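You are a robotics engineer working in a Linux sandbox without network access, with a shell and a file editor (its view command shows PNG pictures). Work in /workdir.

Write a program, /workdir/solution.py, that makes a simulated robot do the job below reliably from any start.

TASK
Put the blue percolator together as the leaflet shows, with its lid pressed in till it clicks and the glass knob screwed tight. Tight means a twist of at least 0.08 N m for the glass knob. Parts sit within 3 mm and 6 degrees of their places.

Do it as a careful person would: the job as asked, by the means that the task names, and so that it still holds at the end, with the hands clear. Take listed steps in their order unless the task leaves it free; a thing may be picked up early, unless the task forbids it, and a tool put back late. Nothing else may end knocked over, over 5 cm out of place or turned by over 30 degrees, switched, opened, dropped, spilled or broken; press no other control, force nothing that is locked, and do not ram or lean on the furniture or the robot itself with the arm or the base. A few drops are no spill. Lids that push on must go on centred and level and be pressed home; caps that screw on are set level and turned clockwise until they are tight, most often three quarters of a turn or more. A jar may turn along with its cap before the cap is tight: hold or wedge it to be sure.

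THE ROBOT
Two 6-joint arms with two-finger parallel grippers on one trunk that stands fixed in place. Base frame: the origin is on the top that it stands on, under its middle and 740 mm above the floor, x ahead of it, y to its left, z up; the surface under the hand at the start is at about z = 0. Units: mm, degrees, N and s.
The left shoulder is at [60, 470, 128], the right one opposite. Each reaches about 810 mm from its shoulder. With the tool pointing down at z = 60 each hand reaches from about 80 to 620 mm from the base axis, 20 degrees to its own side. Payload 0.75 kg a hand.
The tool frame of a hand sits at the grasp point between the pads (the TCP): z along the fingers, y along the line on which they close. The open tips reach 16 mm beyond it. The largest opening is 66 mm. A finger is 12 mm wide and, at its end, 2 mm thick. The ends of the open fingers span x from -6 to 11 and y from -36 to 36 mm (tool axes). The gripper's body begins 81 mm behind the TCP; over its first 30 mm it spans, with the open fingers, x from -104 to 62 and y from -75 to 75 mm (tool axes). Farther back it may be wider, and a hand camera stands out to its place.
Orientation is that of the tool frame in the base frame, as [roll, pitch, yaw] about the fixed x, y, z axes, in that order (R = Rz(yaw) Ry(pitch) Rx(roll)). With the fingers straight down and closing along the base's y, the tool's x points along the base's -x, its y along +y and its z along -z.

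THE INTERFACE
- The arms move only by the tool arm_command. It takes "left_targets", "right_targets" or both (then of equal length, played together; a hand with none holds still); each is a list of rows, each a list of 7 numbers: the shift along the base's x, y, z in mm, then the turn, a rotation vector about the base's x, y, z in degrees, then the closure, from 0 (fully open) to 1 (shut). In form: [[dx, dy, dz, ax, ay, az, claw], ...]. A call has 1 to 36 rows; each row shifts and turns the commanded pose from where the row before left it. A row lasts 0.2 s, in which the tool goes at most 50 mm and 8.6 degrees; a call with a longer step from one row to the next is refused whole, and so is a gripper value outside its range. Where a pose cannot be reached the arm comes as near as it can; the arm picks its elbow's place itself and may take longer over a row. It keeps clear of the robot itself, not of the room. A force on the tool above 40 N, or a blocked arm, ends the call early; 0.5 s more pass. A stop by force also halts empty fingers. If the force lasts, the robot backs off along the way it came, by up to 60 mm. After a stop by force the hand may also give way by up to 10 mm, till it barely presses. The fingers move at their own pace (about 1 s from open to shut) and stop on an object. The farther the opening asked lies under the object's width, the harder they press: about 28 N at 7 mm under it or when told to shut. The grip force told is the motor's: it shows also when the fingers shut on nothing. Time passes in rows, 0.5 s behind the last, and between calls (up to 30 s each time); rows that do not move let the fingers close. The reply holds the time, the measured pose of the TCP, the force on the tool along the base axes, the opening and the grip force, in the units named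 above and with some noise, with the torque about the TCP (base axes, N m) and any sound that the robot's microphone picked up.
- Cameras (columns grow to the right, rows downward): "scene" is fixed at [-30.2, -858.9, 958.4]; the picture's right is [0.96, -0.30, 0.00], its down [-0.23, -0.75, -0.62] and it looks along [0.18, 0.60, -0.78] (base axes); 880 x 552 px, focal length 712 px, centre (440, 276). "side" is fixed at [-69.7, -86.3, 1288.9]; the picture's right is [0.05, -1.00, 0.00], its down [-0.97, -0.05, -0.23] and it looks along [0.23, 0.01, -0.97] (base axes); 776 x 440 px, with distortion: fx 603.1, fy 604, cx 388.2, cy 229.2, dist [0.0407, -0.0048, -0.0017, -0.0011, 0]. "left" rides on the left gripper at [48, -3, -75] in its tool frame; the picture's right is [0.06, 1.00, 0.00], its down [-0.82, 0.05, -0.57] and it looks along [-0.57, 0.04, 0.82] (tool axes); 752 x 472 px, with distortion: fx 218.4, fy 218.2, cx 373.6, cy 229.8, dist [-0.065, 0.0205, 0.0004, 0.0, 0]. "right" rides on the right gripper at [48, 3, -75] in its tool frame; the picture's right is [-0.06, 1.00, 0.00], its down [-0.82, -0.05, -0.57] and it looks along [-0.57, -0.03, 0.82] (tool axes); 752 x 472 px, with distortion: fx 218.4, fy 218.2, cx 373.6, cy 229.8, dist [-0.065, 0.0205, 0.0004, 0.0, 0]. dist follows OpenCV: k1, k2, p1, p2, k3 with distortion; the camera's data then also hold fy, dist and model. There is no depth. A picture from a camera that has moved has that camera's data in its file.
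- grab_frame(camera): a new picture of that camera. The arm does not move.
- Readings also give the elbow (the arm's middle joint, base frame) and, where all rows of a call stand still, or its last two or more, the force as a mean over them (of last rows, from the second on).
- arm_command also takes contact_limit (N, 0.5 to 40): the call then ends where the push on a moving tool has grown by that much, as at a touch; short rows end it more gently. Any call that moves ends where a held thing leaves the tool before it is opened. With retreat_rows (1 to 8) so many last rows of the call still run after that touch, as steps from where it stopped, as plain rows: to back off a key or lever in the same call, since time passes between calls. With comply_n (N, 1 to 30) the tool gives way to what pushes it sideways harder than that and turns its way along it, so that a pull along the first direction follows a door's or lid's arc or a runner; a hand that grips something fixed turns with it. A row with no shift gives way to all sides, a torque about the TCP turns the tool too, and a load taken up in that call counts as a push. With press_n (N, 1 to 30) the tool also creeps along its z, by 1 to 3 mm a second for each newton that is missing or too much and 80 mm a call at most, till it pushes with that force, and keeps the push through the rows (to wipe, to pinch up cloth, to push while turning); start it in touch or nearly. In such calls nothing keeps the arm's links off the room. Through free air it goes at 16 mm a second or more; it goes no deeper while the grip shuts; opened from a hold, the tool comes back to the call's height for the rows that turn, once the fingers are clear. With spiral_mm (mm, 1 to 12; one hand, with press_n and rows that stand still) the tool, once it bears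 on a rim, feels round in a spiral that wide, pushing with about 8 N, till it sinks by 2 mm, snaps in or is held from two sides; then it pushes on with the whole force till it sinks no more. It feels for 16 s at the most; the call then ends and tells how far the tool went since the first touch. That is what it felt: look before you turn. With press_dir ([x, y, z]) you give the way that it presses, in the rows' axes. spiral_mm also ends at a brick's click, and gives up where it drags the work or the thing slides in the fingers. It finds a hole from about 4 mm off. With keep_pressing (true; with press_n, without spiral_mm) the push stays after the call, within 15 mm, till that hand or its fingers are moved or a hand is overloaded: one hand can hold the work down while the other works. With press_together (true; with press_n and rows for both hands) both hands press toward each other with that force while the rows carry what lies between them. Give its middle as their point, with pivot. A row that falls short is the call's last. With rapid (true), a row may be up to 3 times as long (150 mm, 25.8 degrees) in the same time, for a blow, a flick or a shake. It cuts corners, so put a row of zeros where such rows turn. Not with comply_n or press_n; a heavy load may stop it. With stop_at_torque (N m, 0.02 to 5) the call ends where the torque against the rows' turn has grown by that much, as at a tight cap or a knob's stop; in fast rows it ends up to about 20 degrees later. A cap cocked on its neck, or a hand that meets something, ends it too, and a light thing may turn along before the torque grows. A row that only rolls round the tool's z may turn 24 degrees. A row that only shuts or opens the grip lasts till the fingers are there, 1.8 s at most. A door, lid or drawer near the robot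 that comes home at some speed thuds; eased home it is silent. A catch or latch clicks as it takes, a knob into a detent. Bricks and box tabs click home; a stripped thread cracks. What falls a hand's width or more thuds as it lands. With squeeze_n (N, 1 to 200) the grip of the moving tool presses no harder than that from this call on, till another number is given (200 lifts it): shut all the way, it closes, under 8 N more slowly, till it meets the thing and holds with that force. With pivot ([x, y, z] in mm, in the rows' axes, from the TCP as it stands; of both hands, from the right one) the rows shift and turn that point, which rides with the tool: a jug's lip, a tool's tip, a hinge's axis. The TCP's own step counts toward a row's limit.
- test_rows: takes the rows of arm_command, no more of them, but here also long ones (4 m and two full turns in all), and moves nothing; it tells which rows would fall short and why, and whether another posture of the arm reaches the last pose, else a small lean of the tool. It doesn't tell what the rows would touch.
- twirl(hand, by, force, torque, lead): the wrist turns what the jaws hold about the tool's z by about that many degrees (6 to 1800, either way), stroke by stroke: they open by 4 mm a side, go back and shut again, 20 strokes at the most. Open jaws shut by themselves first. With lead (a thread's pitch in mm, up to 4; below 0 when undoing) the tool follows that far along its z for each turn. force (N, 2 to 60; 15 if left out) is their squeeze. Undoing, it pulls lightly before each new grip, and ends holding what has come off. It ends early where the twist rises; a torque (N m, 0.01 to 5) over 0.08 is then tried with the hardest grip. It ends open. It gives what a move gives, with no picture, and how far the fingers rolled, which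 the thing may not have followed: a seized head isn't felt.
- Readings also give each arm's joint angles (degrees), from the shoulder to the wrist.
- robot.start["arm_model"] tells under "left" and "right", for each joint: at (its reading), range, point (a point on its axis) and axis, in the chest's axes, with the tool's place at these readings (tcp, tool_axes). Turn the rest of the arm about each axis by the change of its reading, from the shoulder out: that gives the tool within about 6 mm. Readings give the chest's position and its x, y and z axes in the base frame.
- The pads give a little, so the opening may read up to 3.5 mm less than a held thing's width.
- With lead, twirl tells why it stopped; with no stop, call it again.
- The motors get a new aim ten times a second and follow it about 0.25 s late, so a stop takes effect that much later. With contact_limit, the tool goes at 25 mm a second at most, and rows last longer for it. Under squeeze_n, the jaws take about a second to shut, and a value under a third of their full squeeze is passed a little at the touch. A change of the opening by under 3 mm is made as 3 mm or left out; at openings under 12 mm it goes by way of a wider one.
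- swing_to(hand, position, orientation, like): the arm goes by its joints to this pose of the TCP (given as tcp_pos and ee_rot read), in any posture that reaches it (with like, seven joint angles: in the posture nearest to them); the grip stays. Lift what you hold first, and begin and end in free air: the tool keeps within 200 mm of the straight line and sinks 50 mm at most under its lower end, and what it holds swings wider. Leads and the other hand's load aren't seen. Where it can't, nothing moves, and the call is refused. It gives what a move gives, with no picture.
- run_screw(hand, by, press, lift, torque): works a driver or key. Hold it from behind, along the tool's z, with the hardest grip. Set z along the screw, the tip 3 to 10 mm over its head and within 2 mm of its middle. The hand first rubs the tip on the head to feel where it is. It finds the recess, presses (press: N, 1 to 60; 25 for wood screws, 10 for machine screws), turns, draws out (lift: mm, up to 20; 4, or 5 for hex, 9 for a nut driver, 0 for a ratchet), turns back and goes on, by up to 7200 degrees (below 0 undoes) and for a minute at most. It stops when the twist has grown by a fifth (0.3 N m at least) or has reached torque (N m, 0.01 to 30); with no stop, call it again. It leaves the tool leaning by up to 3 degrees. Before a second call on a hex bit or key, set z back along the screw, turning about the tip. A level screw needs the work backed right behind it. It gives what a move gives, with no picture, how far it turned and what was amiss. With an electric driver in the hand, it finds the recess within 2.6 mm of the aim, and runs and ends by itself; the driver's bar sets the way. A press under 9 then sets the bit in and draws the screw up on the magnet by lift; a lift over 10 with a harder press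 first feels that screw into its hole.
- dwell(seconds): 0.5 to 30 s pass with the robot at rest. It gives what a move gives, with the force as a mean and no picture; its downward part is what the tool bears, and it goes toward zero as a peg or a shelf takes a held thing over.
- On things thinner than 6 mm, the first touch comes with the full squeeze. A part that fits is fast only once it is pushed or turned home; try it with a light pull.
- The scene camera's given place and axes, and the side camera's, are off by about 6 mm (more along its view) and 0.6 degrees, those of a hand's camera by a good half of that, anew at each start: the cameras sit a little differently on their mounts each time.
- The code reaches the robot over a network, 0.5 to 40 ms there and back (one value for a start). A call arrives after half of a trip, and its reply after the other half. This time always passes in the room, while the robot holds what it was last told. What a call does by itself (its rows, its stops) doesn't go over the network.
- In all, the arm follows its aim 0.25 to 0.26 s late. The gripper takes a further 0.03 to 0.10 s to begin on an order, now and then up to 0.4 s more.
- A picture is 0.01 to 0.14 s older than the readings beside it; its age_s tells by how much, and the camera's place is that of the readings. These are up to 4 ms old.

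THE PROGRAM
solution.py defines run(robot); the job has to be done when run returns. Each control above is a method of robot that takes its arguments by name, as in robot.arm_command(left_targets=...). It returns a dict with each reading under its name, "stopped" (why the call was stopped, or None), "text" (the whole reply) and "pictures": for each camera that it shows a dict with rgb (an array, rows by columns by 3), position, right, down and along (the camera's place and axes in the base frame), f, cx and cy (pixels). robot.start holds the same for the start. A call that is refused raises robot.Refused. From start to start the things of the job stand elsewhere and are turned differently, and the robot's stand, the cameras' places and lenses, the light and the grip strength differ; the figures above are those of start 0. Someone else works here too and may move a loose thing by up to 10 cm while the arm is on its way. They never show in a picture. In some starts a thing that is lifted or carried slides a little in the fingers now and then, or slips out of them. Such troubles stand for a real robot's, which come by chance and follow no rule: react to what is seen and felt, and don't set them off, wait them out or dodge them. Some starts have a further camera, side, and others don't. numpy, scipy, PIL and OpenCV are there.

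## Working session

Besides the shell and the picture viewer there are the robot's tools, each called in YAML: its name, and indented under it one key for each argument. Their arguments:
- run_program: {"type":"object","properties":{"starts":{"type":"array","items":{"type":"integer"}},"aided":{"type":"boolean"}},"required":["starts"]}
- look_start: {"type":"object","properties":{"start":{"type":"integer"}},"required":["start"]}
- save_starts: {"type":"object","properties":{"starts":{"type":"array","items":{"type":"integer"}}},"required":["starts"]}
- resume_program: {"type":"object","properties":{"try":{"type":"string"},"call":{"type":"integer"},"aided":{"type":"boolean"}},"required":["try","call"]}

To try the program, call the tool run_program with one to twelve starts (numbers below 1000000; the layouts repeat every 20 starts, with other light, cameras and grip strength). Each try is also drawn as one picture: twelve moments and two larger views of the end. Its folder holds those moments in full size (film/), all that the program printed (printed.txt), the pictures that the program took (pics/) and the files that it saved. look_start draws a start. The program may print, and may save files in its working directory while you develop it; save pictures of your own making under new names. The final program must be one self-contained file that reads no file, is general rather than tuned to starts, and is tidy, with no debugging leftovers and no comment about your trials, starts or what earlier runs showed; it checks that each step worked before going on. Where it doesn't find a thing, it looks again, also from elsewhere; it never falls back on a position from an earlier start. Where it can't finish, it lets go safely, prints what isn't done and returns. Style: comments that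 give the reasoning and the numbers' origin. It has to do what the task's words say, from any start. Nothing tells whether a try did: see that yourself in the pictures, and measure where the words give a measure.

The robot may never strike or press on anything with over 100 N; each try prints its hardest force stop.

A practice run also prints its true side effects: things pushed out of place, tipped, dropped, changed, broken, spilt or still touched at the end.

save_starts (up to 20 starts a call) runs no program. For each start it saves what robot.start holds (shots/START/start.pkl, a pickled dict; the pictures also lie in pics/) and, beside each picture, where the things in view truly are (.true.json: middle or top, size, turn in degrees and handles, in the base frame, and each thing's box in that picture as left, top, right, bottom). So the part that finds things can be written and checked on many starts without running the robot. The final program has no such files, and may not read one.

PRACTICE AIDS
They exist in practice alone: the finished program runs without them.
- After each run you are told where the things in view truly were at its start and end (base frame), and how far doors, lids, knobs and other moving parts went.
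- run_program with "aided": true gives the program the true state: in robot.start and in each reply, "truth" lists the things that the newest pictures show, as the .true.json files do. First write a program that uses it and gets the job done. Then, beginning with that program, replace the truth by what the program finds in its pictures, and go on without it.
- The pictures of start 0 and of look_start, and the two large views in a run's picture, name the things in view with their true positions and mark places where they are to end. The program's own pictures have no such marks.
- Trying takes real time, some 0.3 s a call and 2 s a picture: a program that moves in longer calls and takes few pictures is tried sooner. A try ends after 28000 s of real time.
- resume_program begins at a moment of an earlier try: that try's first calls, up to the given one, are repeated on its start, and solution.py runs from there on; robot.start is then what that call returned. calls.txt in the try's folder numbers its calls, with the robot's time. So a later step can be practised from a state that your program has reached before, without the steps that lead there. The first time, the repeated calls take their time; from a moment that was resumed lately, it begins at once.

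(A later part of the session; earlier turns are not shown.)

```bash
cd /workdir && cat src/a_base.py src/f_job.py
```

```text
"""Puts the blue percolator together: stem, basket, spreader plate, lid, glass knob.

The bores of basket and plate clear the stem by about half a millimetre, while the arms'
readings are off by millimetres and degrees. So every picture of a hand camera is matched
with the outlines of the round parts, and one Kalman filter learns from the matches both
where the parts are and how each arm's readings err. All moves are aimed with what it learnt.

Units: mm, degrees, N. A pose is a 4 x 4 matrix, in the base frame unless said otherwise.
"""
import copy
import itertools
from collections import namedtuple

import cv2
import numpy as np


class Setback(Exception):
    """A step went wrong in a way that may be put right."""


class Failed(Exception):
    """The job can't be finished."""


# ---------------------------------------------------------------- geometry

UP = np.array([0.0, 0.0, 1.0])
norm = np.linalg.norm


def turn(v):
    """The matrix of a rotation vector."""
    return cv2.Rodrigues(np.radians(np.array(v, float)))[0]


def turn_of(R):
    """The rotation vector of a matrix (cv2.Rodrigues rounds small turns to zero)."""
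    v = np.array([R[2, 1] - R[1, 2], R[0, 2] - R[2, 0], R[1, 0] - R[0, 1]]) / 2
    sin, cos = norm(v), (np.trace(R) - 1) / 2
    if cos < -0.99:
        return np.degrees(cv2.Rodrigues(np.ascontiguousarray(R))[0].ravel())
    return np.degrees(v * (np.arctan2(sin, cos) / sin if sin > 1e-12 else 1.0))


def pose(place=(0, 0, 0), R=None):
    T = np.eye(4)
    T[:3, 3] = place
    if R is not None:
        T[:3, :3] = R
    return T


def nudged(T, d):
    """T shifted by d[:3] and turned about its own origin by d[3:], both in the outer axes."""
    return pose(T[:3, 3] + d[:3], turn(d[3:]) @ T[:3, :3])


def gap_between(A, B):
    """The d for which nudged(A, d) is B."""
    return np.r_[B[:3, 3] - A[:3, 3], turn_of(B[:3, :3] @ A[:3, :3].T)]


def shifted(T, x=0.0, y=0.0, z=0.0):
    return pose(T[:3, 3] + [x, y, z], T[:3, :3])


def inverse(T):
    return pose(-T[:3, 3] @ T[:3, :3], T[:3, :3].T)


def carried(T, points):
    return np.asarray(points, float) @ T[:3, :3].T + T[:3, 3]


def way(heading):
    return np.array([np.cos(np.radians(heading)), np.sin(np.radians(heading)), 0.0])


def heading_of(v):
    return float(np.degrees(np.arctan2(v[1], v[0])))


def lean_of(T):
    """How far the z axis of T is from pointing up."""
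    return float(np.degrees(np.arccos(np.clip(T[2, 2], -1, 1))))


def swing(a, b, angle=None):
    """The turn that takes the direction a to b, or by this angle toward it."""
    across = np.cross(a, b)
    angle = np.degrees(np.arctan2(norm(across), a @ b)) if angle is None else angle
    return turn(across / max(norm(across), 1e-9) * angle)


def downward(heading, tilt=0.0):
    """The tool pointing down, its camera looking along heading; tilt swings the fingers ahead."""
    return turn([0, 0, heading]) @ turn([0, -tilt, 0]) @ np.diag([-1.0, 1.0, -1.0])


def nearest_rotation(M):
    u, _, v = np.linalg.svd(M)
    return u @ v


# ---------------------------------------------------------------- the parts

class Shape:
    """A part that is round about its z axis, with its foot at z = 0.

    profile: its section as (r, z) corners; rings: the corners that show as sharp edges;
    flanks: stretches of the section whose silhouette shows; under: the rings that show from below.
    Of glass, only the silhouette shows.
    """

    def __init__(self, profile, rings, flanks=(), under=None, glass=False):
        self.profile = np.array(profile, float)
        self.rings, self.flanks, self.under, self.glass = rings, flanks, under or rings, glass
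        self.radius, self.height = self.profile.max(0)
        self.size = max(2 * self.radius, self.height)

    def middle(self, T):
        return carried(T, UP * self.height / 2)

    def span(self, T):
        """The heights of its lowest and its highest point."""
        r, z = self.profile.T
        axis, rim = T[2, 3] + z * T[2, 2], r * norm(T[:2, 2])
        return (axis - rim).min(), (axis + rim).max()

    def outline(self, eye):
        """Points and tangents of the edges that are seen from eye (all in the part's frame)."""
        points, tangents = [], []
        for r, z in self.rings if eye[2] > 0 else self.under:
            a = np.linspace(0, 2 * np.pi, int(20 + 1.4 * r), endpoint=False)
            points.append(np.c_[r * np.cos(a), r * np.sin(a), np.full(len(a), z)])
            tangents.append(np.c_[-np.sin(a), np.cos(a), np.zeros(len(a))])
        for (r0, z0), (r1, z1) in self.flanks:
            slope = (r1 - r0) / (z1 - z0)
            grazing = (r0 + slope * (eye[2] - z0)) / max(np.hypot(eye[0], eye[1]), 1e-6)
            z = np.linspace(z0, z1, int(4 + (z1 - z0) / 5))[1:-1]
            r = r0 + slope * (z - z0)
            for sign in (1, -1) if abs(grazing) < 0.97 else ():
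                a = np.arctan2(eye[1], eye[0]) + sign * np.arccos(grazing)
                points.append(np.c_[r * np.cos(a), r * np.sin(a), z])
                tangents.append(np.tile([slope * np.cos(a), slope * np.sin(a), 1], (len(z), 1)))
        points, tangents = np.vstack(points), np.vstack(tangents)
        seen = ~self.hides(points, eye)
        if self.glass:
            seen &= ~self.hides(points, 2 * points - eye)
        return points[seen], tangents[seen]

    def hides(self, points, eye, swell=-0.05):
        """Which points lie behind this part's surface, taken swell mm wider, as seen from eye."""
        length = norm(eye - points, axis=1)
        x, y, z = points.T
        dx, dy, dz = (eye - points).T / length
        hit = np.zeros(len(points), bool)
        with np.errstate(divide="ignore", invalid="ignore"):
            for (r0, z0), (r1, z1) in zip(self.profile, self.profile[1:]):
                if z0 == z1:
                    t = (z0 - z) / dz
                    r = np.hypot(x + t * dx, y + t * dy)
                    hit |= (t > 0.8) & (t < length) & (r > min(r0, r1)) & (r < max(r0, r1) + swell)
                    continue
                slope = (r1 - r0) / (z1 - z0)
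                r, dr = r0 + swell + slope * (z - z0), slope * dz
                a, b, c = dx * dx + dy * dy - dr * dr, x * dx + y * dy - r * dr, x * x + y * y - r * r
                root = np.sqrt(b * b - a * c)
                for t in ((-b - root) / a, (-b + root) / a):
                    hit |= (t > 0.8) & (t < length) & ((z + t * dz - z0) * (z + t * dz - z1) < 0)
        return hit


# Overall sizes are the parts' own; the other figures were measured in close pictures.
SHAPES = {
    "pot": Shape([(0, 0), (55, 0), (55, 4), (47.5, 135), (43.8, 135), (51, 4), (0, 4)],
                 [(55, 4), (47.6, 135), (43.8, 135)], [((55, 4), (47.5, 128))]),
    "stem": Shape([(0, 0), (25.2, 0), (25.2, 3.6), (4.2, 16), (4.2, 69), (9, 69), (9, 72.2), (4.2, 72.2),
                   (4.2, 131), (2.2, 135), (0, 135)],
                  [(25.2, 3.6), (9, 72.2), (4.2, 131), (2.2, 135)],
                  [((4.2, 18), (4.2, 68)), ((4.2, 76), (4.2, 131))], [(25.2, 0), (9, 69), (4.2, 131)]),
    "basket": Shape([(4.8, 0), (30, 0), (30, 44.6), (29, 45), (27.4, 45), (27.4, 2), (7.5, 2), (7.5, 40),
                     (4.8, 40), (4.8, 0)],
                    [(30, 0), (30, 44.6), (27.4, 45), (7.5, 40), (4.8, 40)], [((30, 0), (30, 44))],
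                    [(4.8, 0), (30, 0), (30, 44.6)]),
    "plate": Shape([(4.7, 5), (23, 5), (23, 0), (27, 0), (27, 5.5), (30.9, 5.5), (30.9, 7.4), (9.9, 7.8),
                    (9.9, 18.2), (4.7, 18.2), (4.7, 5)],
                   [(30.9, 7.4), (9.9, 7.8), (9.9, 18.2), (4.7, 18.2)],
                   under=[(4.7, 5), (23, 0), (27, 0), (30.9, 5.5)]),
    "lid": Shape([(11.75, 18), (39.5, 6), (39.5, 0), (43.3, 0), (43.3, 6), (48.4, 6), (48.4, 7.8), (16.9, 20),
                  (16.9, 28), (11.75, 28), (11.75, 18)],
                 [(48.4, 7.8), (16.9, 28), (11.75, 28)], under=[(11.75, 18), (39.5, 0), (43.3, 0), (48.4, 6)]),
    "knob": Shape([(0, 0), (11, 0), (11, 7.5), (17, 7.5), (16, 20), (11, 27.5), (3, 30), (0, 30)],
                  [(11, 0), (17, 7.5), (16, 20), (11, 27.5), (3, 30)],
                  [((11, 0), (11, 7.5)), ((17, 7.5), (16, 20)), ((16, 20), (11, 27.5))], glass=True),
}


class Fingers:
    """The two fingers in the tool frame, measured in the hand cameras' pictures."""

    # Straight edges of one finger's silhouette: from, to, number of points. y counts from the pad.
    EDGES = [((5.0, 0.0, 16.55), (0.6, -0.05, 16.5), 5),
             ((-2.05, 0.28, 13.0), (-23.6, 6.25, -46.1), 24),
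             ((9.56, 3.54, 13.1), (14.9, 14.9, -13.6), 16)]
    # Corners of two hulls that cover a finger in the picture: its blade and its root.
    HULLS = [[(10.3, 0, 16.5), (-0.8, 0, 16.5), (9, 2.5, 16.5), (-27, 7, -53), (19, 24, -34),
              (20, 5, -40), (-20, 24, -60)],
             [(24, 5, -38), (22, 30, -37), (22, 90, -37), (30, 90, -70), (-27, 7, -53), (-5, 7, -90),
              (-5, 90, -90)]]

    def __init__(self, gap):
        self.sides = [lambda p, s=s: (np.array(p, float) + [0, gap / 2, 0]) * [1, s, 1] for s in (1, -1)]

    def outline(self, eye):
        lines = [(side(a), side(b), n) for side in self.sides for a, b, n in self.EDGES]
        return (np.vstack([np.linspace(a, b, n) for a, b, n in lines]),
                np.vstack([np.tile(b - a, (n, 1)) for a, b, n in lines]))

    def hulls(self):
        return [side(hull) for side in self.sides for hull in self.HULLS]


# ---------------------------------------------------------------- the arms' kinematics

# From robot.start["arm_model"]: the shoulders, the elbow's offset and the links' lengths.
SHOULDER = {"left": np.array([60.0, 470.0, 128.0]), "right": np.array([60.0, -470.0, 128.0])}
ELBOW_OFFSET, UPPER_ARM, FOREARM, HAND = 59.55, 300.0, 300.0, 199.8
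FULL_STRETCH = 604.0
# The joints' ranges; the wrist's are narrowed, so that it never flips over.
LOWEST, HIGHEST = np.array([-170, -100, 2, -85, 10, -166]), np.array([170, 70, 176, 85, 126, 166])

# What the readings miss, as standard deviations: the joints' zeros (the wrist's err most), the
# shoulder's place and tilt, three link lengths, three sags, the camera's place and turn on its mount.
ARM_ERRORS = np.array([1.0, 1.0, 1.2, 2.5, 1.8, 2.5, 2.0, 2.0, 2.0, 0.6, 0.6, 1.0, 1.0, 0.8,
                       0.5, 0.4, 0.3, 3.5, 3.0, 4.0, 0.3, 0.3, 0.3])
MOUNT = slice(17, 23)


def joints_for(side, tool):
    """The six joint angles, elbow up, that put the tool there."""
    wrist = stretch_of(side, tool)
    upper, span = np.hypot(ELBOW_OFFSET, UPPER_ARM), norm(wrist)
    crook = np.arctan2(ELBOW_OFFSET, UPPER_ARM)
    bend = np.arccos(np.clip((span**2 - upper**2 - FOREARM**2) / (2 * upper * FOREARM), -1, 1))
    rise = np.arccos(np.clip((span**2 + upper**2 - FOREARM**2) / (2 * span * upper), -1, 1))
    q = np.degrees([np.arctan2(wrist[1], wrist[0]),
                    np.arctan2(np.hypot(*wrist[:2]), wrist[2]) - rise - crook, bend + crook])
    M = (turn([0, 0, q[0]]) @ turn([0, q[1] + q[2], 0])).T @ tool[:3, :3]
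    return np.r_[q, np.degrees([np.arctan2(M[1, 2], M[0, 2]), np.arccos(np.clip(M[2, 2], -1, 1)),
                                np.arctan2(M[2, 1], -M[2, 0])])]


def tool_at(side, q, e=np.zeros(len(ARM_ERRORS))):
    """The tool's pose at joint angles q, for an arm with the errors e."""
    upper, fore, hand = np.sin(np.radians([q[1] + 11, q[1] + q[2], q[1] + q[2] + q[4]]))
    q = q + e[:6] + [0, e[14] * (upper + fore), e[15] * fore, 0, e[16] * hand, 0]
    R = turn([e[9], e[10], 0]) @ turn([0, 0, q[0]]) @ turn([0, q[1], 0])
    place = SHOULDER[side] + e[6:9] + R @ [ELBOW_OFFSET, 0, UPPER_ARM + e[11]]
    R = R @ turn([0, q[2], 0])
    place = place + R[:, 2] * (FOREARM + e[12])
    R = R @ turn([0, 0, q[3]]) @ turn([0, q[4], 0]) @ turn([0, 0, q[5]])
    return pose(place + R[:, 2] * (HAND + e[13]), R)


def stretch_of(side, tool):
    """From the shoulder to the wrist."""
    return tool[:3, 3] - HAND * tool[:3, 2] - SHOULDER[side]


def in_reach(side, tool):
    """Whether the arm gets there, with enough to spare for its errors."""
    q = joints_for(side, tool)
    return norm(stretch_of(side, tool)) < FULL_STRETCH - 14 and all((LOWEST + 5 < q) & (q < HIGHEST - 5))


def reachable(side, tool, spare):
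    """The pose itself, or else one near it that is so many degrees and millimetres inside the limits."""
    out = stretch_of(side, tool)
    tool = shifted(tool, *out * min(0.0, (FULL_STRETCH - spare) / norm(out) - 1))
    q = joints_for(side, tool)
    inside = np.clip(q, LOWEST + spare, HIGHEST - spare)
    return tool if (inside == q).all() else tool_at(side, inside)


def read_pose(reply, side):
    roll, pitch, yaw = reply[side + "_ee_rot"]
    return pose(reply[side + "_tcp_pos"], turn([0, 0, yaw]) @ turn([0, pitch, 0]) @ turn([roll, 0, 0]))


# ---------------------------------------------------------------- the job

def high_views(**stops):
    """Poses 320 mm up, from their bearing and distance from the shoulder and their heading off the bearing."""
    return [(side, from_polar(side, np.r_[bearing, distance, 320, off, 0, 0, 0]))
            for side in stops for bearing, distance, off in stops[side]]


# The first views show nearly all that the arms reach twice; the others look from elsewhere.
FIRST_VIEWS = high_views(
    left=[(-30, 230, -40), (-30, 370, 40), (-75, 420, -40), (-60, 230, -40), (-90, 230, 40)],
    right=[(-45, 230, -40), (-15, 230, -40), (30, 230, 0), (30, 230, 40), (45, 370, 40), (90, 230, 40)])
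MORE_VIEWS = high_views(
    left=[(-15, 370, -40), (-45, 400, 0), (-75, 230, -40), (-105, 330, 0)],
    right=[(-60, 300, -40), (15, 230, -40), (15, 360, 0), (45, 230, 40), (90, 380, 0)])

GRASPED = np.array([1.2, 0.5, 1.2, 1.5, 2.0, 0.1])  # the doubt about a part that was just grasped, tool frame
LOCATED = np.array([2.0, 2.0, 1.0, 1.5, 1.5, 1.5])  # the doubt about a part that was just let go or inspected
SEATED = np.array([0.8, 0.8, 1.0, 0.7, 0.7, 0.1])  # the play of a part in its seat

PITCH, THREAD = 4.0, 360  # the knob's travel in a turn, and how far it turns until it is snug
# N on the knob. The firmer push keeps the pot from turning along; beyond it, the knob slides in the fingers.
PRESS, FIRM = 6.0, 13.0
TIGHT = 0.13  # N m over the free-running torque: the 0.08 asked for, and three times the doubt in that difference


class Job:
    def __init__(self, robot):
        self.world = World()
        self.arms = {side: Arm(robot, side, self.world) for side in SHOULDER}
        self.placed = {}  # the parts that are in or on the pot, with their heights
        self.done = []  # those of them that need nothing more
        self.drawn_out = set()  # the parts that have needed another try to get in
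        self.turns = []  # the angle and the torque of each step by which the knob was turned
        self.failed = []  # the ways in which taking hold of the next part has failed
        self.doubts = []  # what a check left open
        self.lost_at = {}  # where parts were before they went missing
< truncated lines 329-573 >
... putting a part in

    def seat(self, name, doubt=SEATED):
        """Enters a placed part as sitting on the axis of what holds it."""
        base = "lid" if name == "knob" else "pot"
        self.world.put(name, pose([*self.world.where(base)[:2, 3], self.placed[name]]), doubt, on=base)

    def height(self, arm, name):
        """How high the held part's foot is."""
        return (arm.tool @ self.world.where(name))[2, 3]

    def inside(self, arm, name):
        """Whether the held part's foot is down in the pot."""
        return over_pot(self.world, arm.tool @ self.world.where(name)) and self.height(arm, name) < 122

    def draw_out(self, arm, name, why):
        """Lifts the held part back over its mouth, for another try."""
        base, height = MOUTH[name]
        arm.rise(max(0.0, carried(self.world.where(base), height * UP)[2] - self.height(arm, name)) + 20)
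        self.world.doubt(self.world.together("pot"), [2, 2, 0, 0, 0, 0])
        self.drawn_out.add(name)
        raise Setback("the %s %s" % (name, why))

    def bring(self, arm, name, above, heading):
        """Carries the held part up beside the pot, and from there to a little aside from the pose above its mouth.

        The part hides what is right under it; ahead of the mouth or beside it, the camera looks past it.
        """
        ways = []
        for off in range(-135, 181, 45):
            aside = shifted(above, *GRIPS[name].aside * way(heading + np.clip(off, -50, 50)))
            entry = shifted(above, *(SHAPES["pot"].radius + SHAPES[name].radius + 15) * way(heading + off))
            if in_reach(arm.side, aside) and in_reach(arm.side, entry):
                ways.append((self.way_to(arm, entry)[0] + OVER_THINGS * norm(aside - entry), entry, aside))
        aside = shifted(above, *GRIPS[name].aside * way(heading))
        ways.append((self.way_to(arm, aside)[0], aside, aside))
        _, entry, aside = min(ways, key=lambda w: w[0])
        self.travel(arm, entry)
        arm.move([aside])

    def fit(self, arm, name, heading):
        """Brings the held part over its mouth, lines it up by two looks, and lowers it until it bears."""
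        world, grip, (base, height) = self.world, GRIPS[name], MOUTH[name]

        def over(up):
            return tool_for(world.where(name), carried(world.where(base), height * UP) + up * UP, heading)

        def seated(up):
            axis = carried(world.where(base), height * UP) if name == "knob" else world.where("pot")[:3, 3]
            return tool_for(world.where(name), np.r_[axis[:2], grip.seat + up], heading)
        if not self.inside(arm, name):
            self.bring(arm, name, over(26), heading)
            self.check_hold(arm, name)
            self.sight(arm, "pot")
            arm.move([over(26), over(20)])
            arm.approach(over(10), world.where(name)[:3, 3], 1.5)
            self.look(arm)
            self.check_hold(arm, name)
            arm.approach(over(4), world.where(name)[:3, 3], 1.0 if name == "stem" else 0.5)
        foot, heading = world.where(name)[:3, 3], heading_of(arm.tool[:3, 1]) - 90
        sunk = True
        if name == "stem":  # it has 18 mm of room in the mouth, but a narrow well to find in the floor
            sunk = arm.lower(seated(24), foot, 15, 1.5)
            if sunk:
                self.look(arm)
                foot = world.where(name)[:3, 3]
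                arm.approach(seated(12), foot, 0.6)
        elif name in ("basket", "plate"):
            sunk = arm.lower(over(-7), foot, 2, 0.35) and arm.lower(seated(5), foot, 6, 0.8)
        elif name == "knob":
            sunk = arm.lower(over(-1), foot, 2, 0.5)
        if sunk:  # once the socket guides the knob, corrections would only drag the pot
            arm.lower(seated(-7), foot, 2, 2.0 if name == "knob" else 0.5)
        if 2.5 < self.height(arm, name) - grip.seat < 9 and name != "knob":
            arm.jiggle()
            arm.lower(seated(-7), foot, 2, 1.0)
        above = self.height(arm, name) - grip.seat
        if above > (7 if name == "stem" else 3.5):  # pictures tell the thin stem's height poorly
            self.draw_out(arm, name, "stuck %.0f mm above its seat" % above)
        if name == "knob" and above > 0.7 and name not in self.drawn_out:  # the rim is only 1.5 mm higher
            self.draw_out(arm, name, "seemed to stand on the socket's rim")
        if name == "lid":
            self.press_home(arm, seated(-20), foot)
        self.placed[name] = grip.seat
        if name != "knob":
            self.leave(arm, name)

    def leave(self, arm, name):
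        """Lets go of a seated part, and looks whether it is within 3 mm and 6 degrees, less a margin."""
        world, tool = self.world, arm.tool
        self.let_go(arm, name)
        if name == "lid":  # pressing shifts the light pot a little
            world.doubt(world.together("pot"), [2, 2, 0, 0, 0, 0])
            for hidden in ("stem", "basket", "plate"):
                world.forget(hidden)
        self.seat(name, 2.5 * SEATED)
        self.look(arm)
        off = inverse(world.where("pot")) @ world.where(name)
        if norm(off[:2, 3]) > 2.5 or lean_of(off) > 4.5:
            if name != "lid":
                self.grasp(arm, name, inverse(tool) @ world.anchor[name], arm.width)
                del self.placed[name]
                self.draw_out(arm, name, "sat askew")
            self.doubts.append("the %s doesn't look right in its seat" % name)
        self.done.append(name)

    def press_home(self, arm, goal, foot):
        """Pushes the lid until it clicks; a push fit takes up to 25 N."""
        for _ in range(3):
            arm.lower(goal, foot, 1.5, 0.7, force=31, until=lambda: arm.clicked)
            if arm.clicked:
                return
            arm.ease()
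        self.doubts.append("the lid's click wasn't heard")

    def regrip(self):
        """Takes hold of the knob in its socket, with the wrist turned far back."""
        world = self.world
        means = itertools.product(self.arms.values(), [hold_for("knob", tilt, TURNING_TIP) for tilt in (0, 10)])
        arm, hold = min(means, key=lambda m: stance_at_pot(world, m[0].side, "knob", m[1])[0])
        heading = stance_at_pot(world, arm.side, "knob", hold)[1]
        if heading is None:
            raise Failed("no arm can turn the knob")
        if len(self.failed) > 1 and arm.width < 5:  # the fingers keep closing on nothing
            del self.placed["knob"]
            world.on["knob"], self.turns, self.failed = None, [], []
            raise Setback("the knob isn't in its socket")
        tool = tool_for(hold, world.where("knob")[:3, 3], heading)
        taken = inverse(tool) @ world.where("knob")
        arm.grip(GRIPS["knob"].opening)
        self.travel(arm, shifted(tool, z=overlap("knob", hold) + NEAR + 5))
        self.sight(arm, "pot")
        self.failed.append(arm.side)
        self.grasp(arm, "knob", taken, GRIPS["knob"].width)
        self.failed.clear()

    def screw(self):
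        """One stroke on the knob, which sits on its thread: from a fresh grip as far round as the wrist goes."""
        world = self.world
        if sum(step for step, _ in self.turns) > 2 * THREAD:
            raise Failed("the knob doesn't get tight")
        if not world.holder["knob"]:
            self.regrip()
        arm, hold = self.arms[world.holder["knob"]], world.where("knob")
        room, place = Room(world, but=SHAPES), (arm.tool @ hold)[:3, 3]
        heading = last = heading_of(arm.tool[:3, 1]) - 90
        # The carrying grip leaves room for a quarter turn, which starts the thread.
        end = heading - (360 if self.turns else 90)
        while last > end + 1 and clearance_at(room, arm.side, "knob", hold, place, last - 10, KNOB_STOPS) > 8:
            last -= 10
        tight = self.twist(arm, heading, last)
        self.placed["knob"] = self.height(arm, "knob")
        self.let_go(arm, "knob")
        world.doubt(world.together("pot"), [3, 3, 0, 0, 0, 0])  # the light pot follows the hand a little
        self.seat("knob", SEATED / 2)
        if tight:
            self.done.append("knob")

    def twist(self, arm, heading, last):
        """One stroke about the knob's own axis, pressing on it; True once the knob is tight.

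        The steps in which the thread runs free show how much of the torque is the wrist's friction.
        """
        world, hold, first = self.world, self.world.where("knob"), heading
        foot, place = hold[:3, 3], (arm.tool @ hold)[:3, 3]
        lowest = carried(world.where("lid"), SHAPES["lid"].height * UP)[2] + 2  # for the fingertips
        # 3 N and more of a push at rest are only the joints' friction, which gives way once they turn.
        arm.lower(shifted(arm.tool, z=lowest - carried(arm.tool, TIP)[2]), TIP, 2, 1.0, force=PRESS + 3)
        while heading > last + 1:
            steps, torques = np.reshape(self.turns, (-1, 2)).T
            free = np.median(torques[:20]) if len(torques) > 3 else 0.05
            snug = steps.sum() > THREAD - 40 or (len(torques) > 1 and torques[-2:].mean() > free + 0.06)
            if snug and first - heading > 35:
                break  # a long stroke strains the pot sideways, and it then turns along more easily
            slack = arm.force < arm.drag  # until the push is back, the light pot turns along
            step = min(4.0 if slack else 8.0 if snug else 15.0, heading - last)
            place[2] = self.height(arm, "knob")
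            fix = arm.sideways(place - carried(arm.tool, foot), 2.0 if snug else 0.9)
            sink = (arm.drag + (FIRM if snug else PRESS) - arm.force) / STIFFNESS / 2 + PITCH * step / 360
            fix[2] = -np.clip(sink, -0.8, 1.5 * (carried(arm.tool, TIP)[2] > lowest))
            parts = np.linspace(0, 1, int(step / 4) + 2)
            arc = [world.reading_for(arm.side, tool_for(hold, place, heading - k * step)) for k in parts]
            arm.send([nudged(arm.aim, gap_between(arc[0], T) + k * np.r_[fix, 0, 0, 0])
                      for k, T in zip(parts[1:], arc[1:])])
            heading -= step
            readings = [arm.torque]  # one reading is noisy by 0.03 N m
            while len(readings) < 4 and -0.02 < np.mean(readings) - free - TIGHT < 0.06:
                arm.send([arm.aim])
                readings.append(arm.torque)
            self.turns.append((step, np.mean(readings)))
            # A torque that stays a little lower through four steps is as sure; the pot then turns along.
            lasting = len(torques) > 4 and np.mean([*torques[-3:], np.mean(readings)]) > free + TIGHT - 0.02
            if lasting or np.mean(readings) > free + TIGHT:
                if steps.sum() < THREAD - 90:
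                    self.doubts.append("the knob got tight early, so it may be cocked")
                return True
        return False

    # ------------------------------------------------------------ the whole

    def recover(self):
        """After a setback: gives up what has left the fingers or may have been knocked, and draws the hands up."""
        world = self.world
        for name in self.upset - set(self.placed):
            if name in world.anchor and not world.holder[name]:
                self.lose(name, SHAPES[name].middle(world.where(name)))
        for arm in self.arms.values():
            name = self.held(arm)
            if name in self.placed:
                self.let_go(arm, name)
                self.seat(name)
            elif name and arm.emptied:
                self.lose(name, arm.tool[:3, 3])
                if name == "knob" and "lid" in world.anchor and norm((arm.tool - world.where("lid"))[:2, 3]) < 15:
                    self.placed[name] = GRIPS[name].seat  # it may be in its socket; the next grasp tells
                    self.seat(name)
            if not self.held(arm) and arm.claw == 1:
                arm.grip(arm.gap + 10)
            if arm.tool[2, 3] < 200:
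                arm.rise(min(70.0, 210 - arm.tool[2, 3]))

    def advance(self, name):
        """Takes a part one leg further: to a spot on the top, into its seat, or one stroke down its thread."""
        world, spot = self.world, None
        self.find("pot")
        if name in self.placed:
            return self.screw() if name == "knob" else self.done.append(name)
        self.find(name)
        if not world.holder[name]:
            leg = plan(world, name, self.failed) if stands(world, world.where(name)) else None
            leg = leg or plan_rescue(world, name, world.where(name), self.failed)
            if not leg:
                raise Failed("no arm can take the %s where it is" % name)
            spot = leg.spot
            self.failed.append(leg.key)
            self.pick(name, leg)
            self.failed.clear()
        arm = self.arms[world.holder[name]]
        heading = stance_at_pot(world, arm.side, name, world.where(name))[1]
        if spot is None and heading is not None:
            self.fit(arm, name, heading)
        else:
            self.put_down(arm, name, spot)

    def add(self, name):
        """Gets one part into its place, starting afresh from what is known after each setback."""
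        shaken, setbacks = False, 0
        for arm in self.arms.values():
            arm.clicked = False
        for _ in range(24):  # an untroubled part takes up to five legs
            try:
                if shaken:
                    self.recover()
                    if setbacks % 5 == 0 and not any(self.world.holder.values()):
                        self.world.unlearn()  # a false match may have misled the filter
                shaken = False
                self.advance(name)
            except Setback as what:
                print("Setback: %s." % what)
                shaken, setbacks = True, setbacks + 1
            if name in self.done:
                return
            if sum(arm.knocks for arm in self.arms.values()) > 3:
                raise Failed("the hands keep running into something")
        raise Failed("too many setbacks with the " + name)

    def finish(self, arm):
        """Puts down what the hand still holds, and takes it out of the way."""
        for _ in range(3):
            try:
                if name := self.held(arm):
                    self.recover()
                    if self.held(arm):
                        self.put_down(arm, name, None)
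                return self.park(arm)
            except (Setback, Failed, arm.robot.Refused) as what:
                print("Setback: %s." % what)


def run(robot):
    job = Job(robot)
    try:
        for name in GRIPS:
            job.add(name)
    except (Failed, robot.Refused) as why:
        print("Stopped: %s." % why)
    for arm in job.arms.values():
        job.finish(arm)
    left = ["the %s isn't in place" % name for name in GRIPS if name not in job.done] + job.doubts
    print("Not done: %s." % "; ".join(left) if left else "The percolator is put together.")
```

```bash
cd /workdir && sed -n 36,285p src/f_job.py
```

```text
        self.doubts = []  # what a check left open
        self.lost_at = {}  # where parts were before they went missing
        self.upset = set()  # the parts that have been handled since they were last seen standing

    # ------------------------------------------------------------ going about and looking

    def held(self, arm):
        return next((name for name, side in self.world.holder.items() if side == arm.side), None)

    def body(self, arm):
        """Points on a hand, and points on what it holds, tool frame."""
        name = self.held(arm)
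        return hand_points(arm.gap), part_points(name, self.world.where(name)) if name else np.zeros((0, 3))

    def make_way(self, arm):
        for other in self.arms.values():
            if other is not arm:
                self.park(other)

    def travel(self, arm, goal):
        """Takes a hand to a pose near things. A long move may end 25 mm low, so it is aimed that much higher."""
        self.make_way(arm)
        self.go(arm, shifted(goal, z=25))
        arm.move([goal])

    def way_to(self, arm, goal):
        return route(arm.side, arm.tool, goal, Room(self.world), *self.body(arm))

    def go(self, arm, goal):
        tools = self.way_to(arm, goal)[1]
        if tools is None:
            raise Setback("no clear way for the %s hand" % arm.side)
        arm.follow(tools)

    def park(self, arm):
        if norm(gap_between(arm.tool, PARK[arm.side])) > 45:
            self.go(arm, PARK[arm.side])

    def look(self, arm, fingers=False):
        """Takes a picture and learns from it; the shot's `seen` names the parts that it confirmed."""
        world, shot, held = self.world, arm.shoot(), self.held(arm)
        if fingers and not held:  # they show where the camera sits on the hand
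            found = world.match(shot, "tool")
            if found.share > 0.6:
                world.accept(found)
        world.mask_fingers(shot)
        tint(world, shot)
        shot.seen = {held} if held and confirm_held(world, shot, held) else set()
        far = {name: norm(world.seen_from(shot, name)[:3, 3]) for name in world.anchor if not world.holder[name]}
        shot.seen |= {name for name in sorted(far, key=far.get) if far[name] < 550 and confirm(world, shot, name)}
        return shot

    def sight(self, arm, name, fingers=False):
        """Looks at a part, makes sure that it still is where it was, and returns the shot."""
        world, shot = self.world, self.look(arm, fingers)
        lot = world.together(name)
        if shot.seen & set(lot):
            return shot
        world.doubt(lot, [6, 6, 0, 0, 0, 0])
        world.doubt([arm.side], ARM_ERRORS / 5)
        if [part for part in lot if confirm(world, shot, part)]:
            return shot
        self.lose(name, SHAPES[name].middle(world.where(name)))
        if name not in self.upset:
            self.failed.clear()
            self.recognise([shot], [name])
        raise Setback("the %s isn't where it was" % name)

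    def lose(self, name, place):
        self.lost_at[name] = place
        for part in self.world.together(name):
            self.world.forget(part)

    def recognise(self, shots, names):
        """Enters those of these parts that the shots show."""
        world = self.world
        for name in names:
            if name not in world.anchor and identify(world, shots, name) and name == "pot":
                world.handles = range(0, 360, 20)
                for inner in self.placed:
                    if inner in ("lid", "knob") or "lid" not in self.placed:
                        self.seat(inner)
        if "pot" in world.anchor and len(world.handles) > 2 and len(shots) > 3:
            handle = find_handle(world, shots)
            world.handles = [handle, handle + 180]

    def view_from(self, side, tool):
        """A list with the shot from this pose; it is empty if what the hand holds is in the way of going there."""
        arm = self.arms[side]
        if Room(self.world).around([tool], np.vstack(self.body(arm)))[0] < 25:
            return []
        self.make_way(arm)
        self.go(arm, tool)
        return [self.look(arm, fingers=True)]

    def survey(self, views):
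        """Looks over the whole top, and enters all that stands on it."""
        world = self.world
        shots = [shot for view in views for shot in self.view_from(*view)]
        loose = [name for name in DISCS if name not in self.placed and not world.holder.get(name)]
        for name in set(loose[1:]) - set().union(*(shot.seen for shot in shots)):
            if views is FIRST_VIEWS:
                world.forget(name)
        self.recognise(shots, [name for name in loose if name in ("pot", "lid")])
        if world.leaflet is None:
            world.leaflet = find_leaflet(world, shots)
        self.recognise(shots, loose)

    def views_of(self, place):
        """The high views, sorted by how well they show this place; a free hand's are better."""
        def unfitness(view):
            side, tool = view
            return norm(carried(tool, [-90, 0, 0])[:2] - place[:2]) + 120 * bool(self.held(self.arms[side]))
        return sorted(FIRST_VIEWS + MORE_VIEWS, key=unfitness)

    def seek(self, name, place):
        """Looks for a part that someone has moved from this place."""
        shots = []
        for view in self.views_of(place)[:5]:
            if name not in self.world.anchor:
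                shots += self.view_from(*view)
                self.recognise(shots[-2:], [name])

    def inspect(self, name, place, high):
        """Takes a close look at a place on the top or on the pot: how well the part fits there, and its pose.

        Where there is no room for three close shots, the nearest of the high ones make up the number.
        """
        world, arm, shots = self.world, self.arms[min(SHOULDER, key=lambda s: norm(place - SHOULDER[s]))], []
        arm.grip(OPEN)
        for tool in close_views(Room(world), arm.side, name, place):
            if self.way_to(arm, shifted(tool, z=25))[1]:
                self.travel(arm, tool)
                shots.append(self.sight(arm, "pot") if place[2] and not shots else self.look(arm))
        seen_at = {shot: carried(world.seen_from(shot), place + 14 * UP) for shot in high}
        shots += sorted((s for s in high if s.is_free(s.pixels(seen_at[s]))[0]), key=lambda s: norm(seen_at[s]))
        return locate(world, shots[:3], name, place)

    def hunt(self, name, place):
        """Looks for a part that may have fallen at this place, however it lies now and wherever it has rolled.

        The wider the search has been, the poorer a fit will do; the looks before the grasp check it.
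        """
        world, tried, fits = self.world, [], [(0.0, None)]
        world.forget(name)
        for stage, views in enumerate((self.views_of(place)[:3], FIRST_VIEWS, MORE_VIEWS)):
            shots = [shot for view in sorted(views, key=lambda view: view[0]) for shot in self.view_from(*view)]
            for spot in sorted(suspects(world, shots, name), key=lambda spot: norm((spot - place)[:2])):
                if fits[0][0] < SURE and len(tried) < 3 + 5 * stage and all(norm(spot - t) > 20 for t in tried):
                    tried.append(spot)
                    fits = sorted(fits + [self.inspect(name, spot, shots)], key=lambda fit: -fit[0])
            score, T = fits[0]
            if score > LIKELY - 0.03 * stage:
                if not stands(world, T):
                    return world.put(name, T, LOCATED)
                self.upset.discard(name)
                return world.put(name, pose(T[:3, 3] * [1, 1, 0]), STANDING * [3, 3, 1, 1, 1, 1])

    def find(self, name):
        """Makes sure that a part's place is known."""
        if name in self.lost_at:
            (self.hunt if name in self.upset else self.seek)(name, self.lost_at[name])
            del self.lost_at[name]
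        for views in (FIRST_VIEWS, MORE_VIEWS, FIRST_VIEWS):
            if name not in self.world.anchor:
                self.survey(views)
        if name not in self.world.anchor:
            raise Failed("can't find the " + name)

    # ------------------------------------------------------------ taking and leaving a part

    def grasp(self, arm, name, hold, width):
        """From just over a part, closes the fingers on it so that it has this pose in the tool frame."""
        world = self.world

        def at(up):
            return shifted(world.where(name) @ inverse(hold), z=up)
        over = SHAPES[name].span(world.where(name))[1] - carried(at(0), TIP)[2]
        self.upset.add(name)
        arm.approach(at(over + 5), TIP, 0.8)
        if not arm.lower(at(4), TIP, 6, 0.9) or not arm.lower(at(0.3), TIP, 2, 0.7):
            if -arm.miss(at(0), TIP)[2] > 2.5:
                raise Setback("the fingers met something above the %s" % name)
            arm.ease()
        self.look(arm)
        if norm(arm.miss(at(0), TIP)[:2]) > 4:
            raise Setback("the %s isn't between the fingers" % name)
        arm.close()
        if abs(arm.gap - width) > min(3.5, width / 2):
            raise Setback("the fingers closed to %.0f mm, which isn't the %s" % (arm.gap, name))
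        taken = inverse(arm.tool) @ world.where(name)
        taken[1, 3] -= carried(taken @ inverse(hold), TIP)[1]  # the fingers draw it to their middle
        world.put(name, taken, GRASPED, holder=arm.side)

    def pick(self, name, leg):
        """Takes a part as the leg says, after two looks at it, and lifts it unless it is inside the pot."""
        world, arm = self.world, self.arms[leg.side]
        hold = inverse(leg.tool) @ world.where(name)
        over = SHAPES[name].span(world.where(name))[1] - carried(leg.tool, TIP)[2]
        arm.grip(leg.grip.opening)
        self.travel(arm, shifted(leg.tool, z=over + HOVER))
        self.sight(arm, name, fingers=True)
        arm.move([shifted(world.where(name) @ inverse(hold), z=over + up) for up in (HOVER - 15, NEAR)])
        self.sight(arm, name)
        self.grasp(arm, name, hold, leg.grip.width)
        if not self.inside(arm, name):
            arm.rise(35)
        self.check_hold(arm, name)
        self.look(arm)

    def check_hold(self, arm, name):
        if arm.emptied:
            raise Setback("the %s has left the fingers" % name)

    def let_go(self, arm, name):
        """Opens the fingers and draws them up until they are over the part; a tilted hand first backs away."""
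        T = arm.tool @ self.world.where(name)
        arm.ease()
        self.world.put(name, T, LOCATED)
        arm.grip(arm.opening)
        if lean_of(arm.tool) < 150:
            arm.move([arm.tool @ pose(-60 * UP)])
        arm.rise(SHAPES[name].span(T)[1] - carried(arm.tool, TIP)[2] + NEAR + 5)

    def put_down(self, arm, name, spot):
        """Stands the held part on the top, at this spot or else at the nearest free one."""
        world = self.world
        spot, heading, lean = plan_setting(world, arm, name, spot)

        def at(up):
            return tool_for(leaning(name, world.where(name), lean), spot + up * UP, heading)
        self.travel(arm, at(30))
        self.look(arm)
        self.check_hold(arm, name)
        foot = leaning(name, world.where(name), lean)[:3, 3]
        arm.approach(at(12), foot, 2.0)
        arm.lower(at(-12), foot, 2.0, 2.0, force=3.5)
        righted = lean > 0 or lean_of(arm.tool) < 150
        self.let_go(arm, name)
        if righted:  # only a close look tells how it has come to rest
            self.lose(name, spot)
        else:
            world.put(name, pose(world.where(name)[:3, 3] * [1, 1, 0]), STANDING * [3, 3, 1, 1, 1, 1])
            self.sight(arm, name)
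            self.upset.discard(name)

    # ------------------------------------------------------------ putting a part in

    def seat(self, name, doubt=SEATED):
        """Enters a placed part as sitting on the axis of what holds it."""
```

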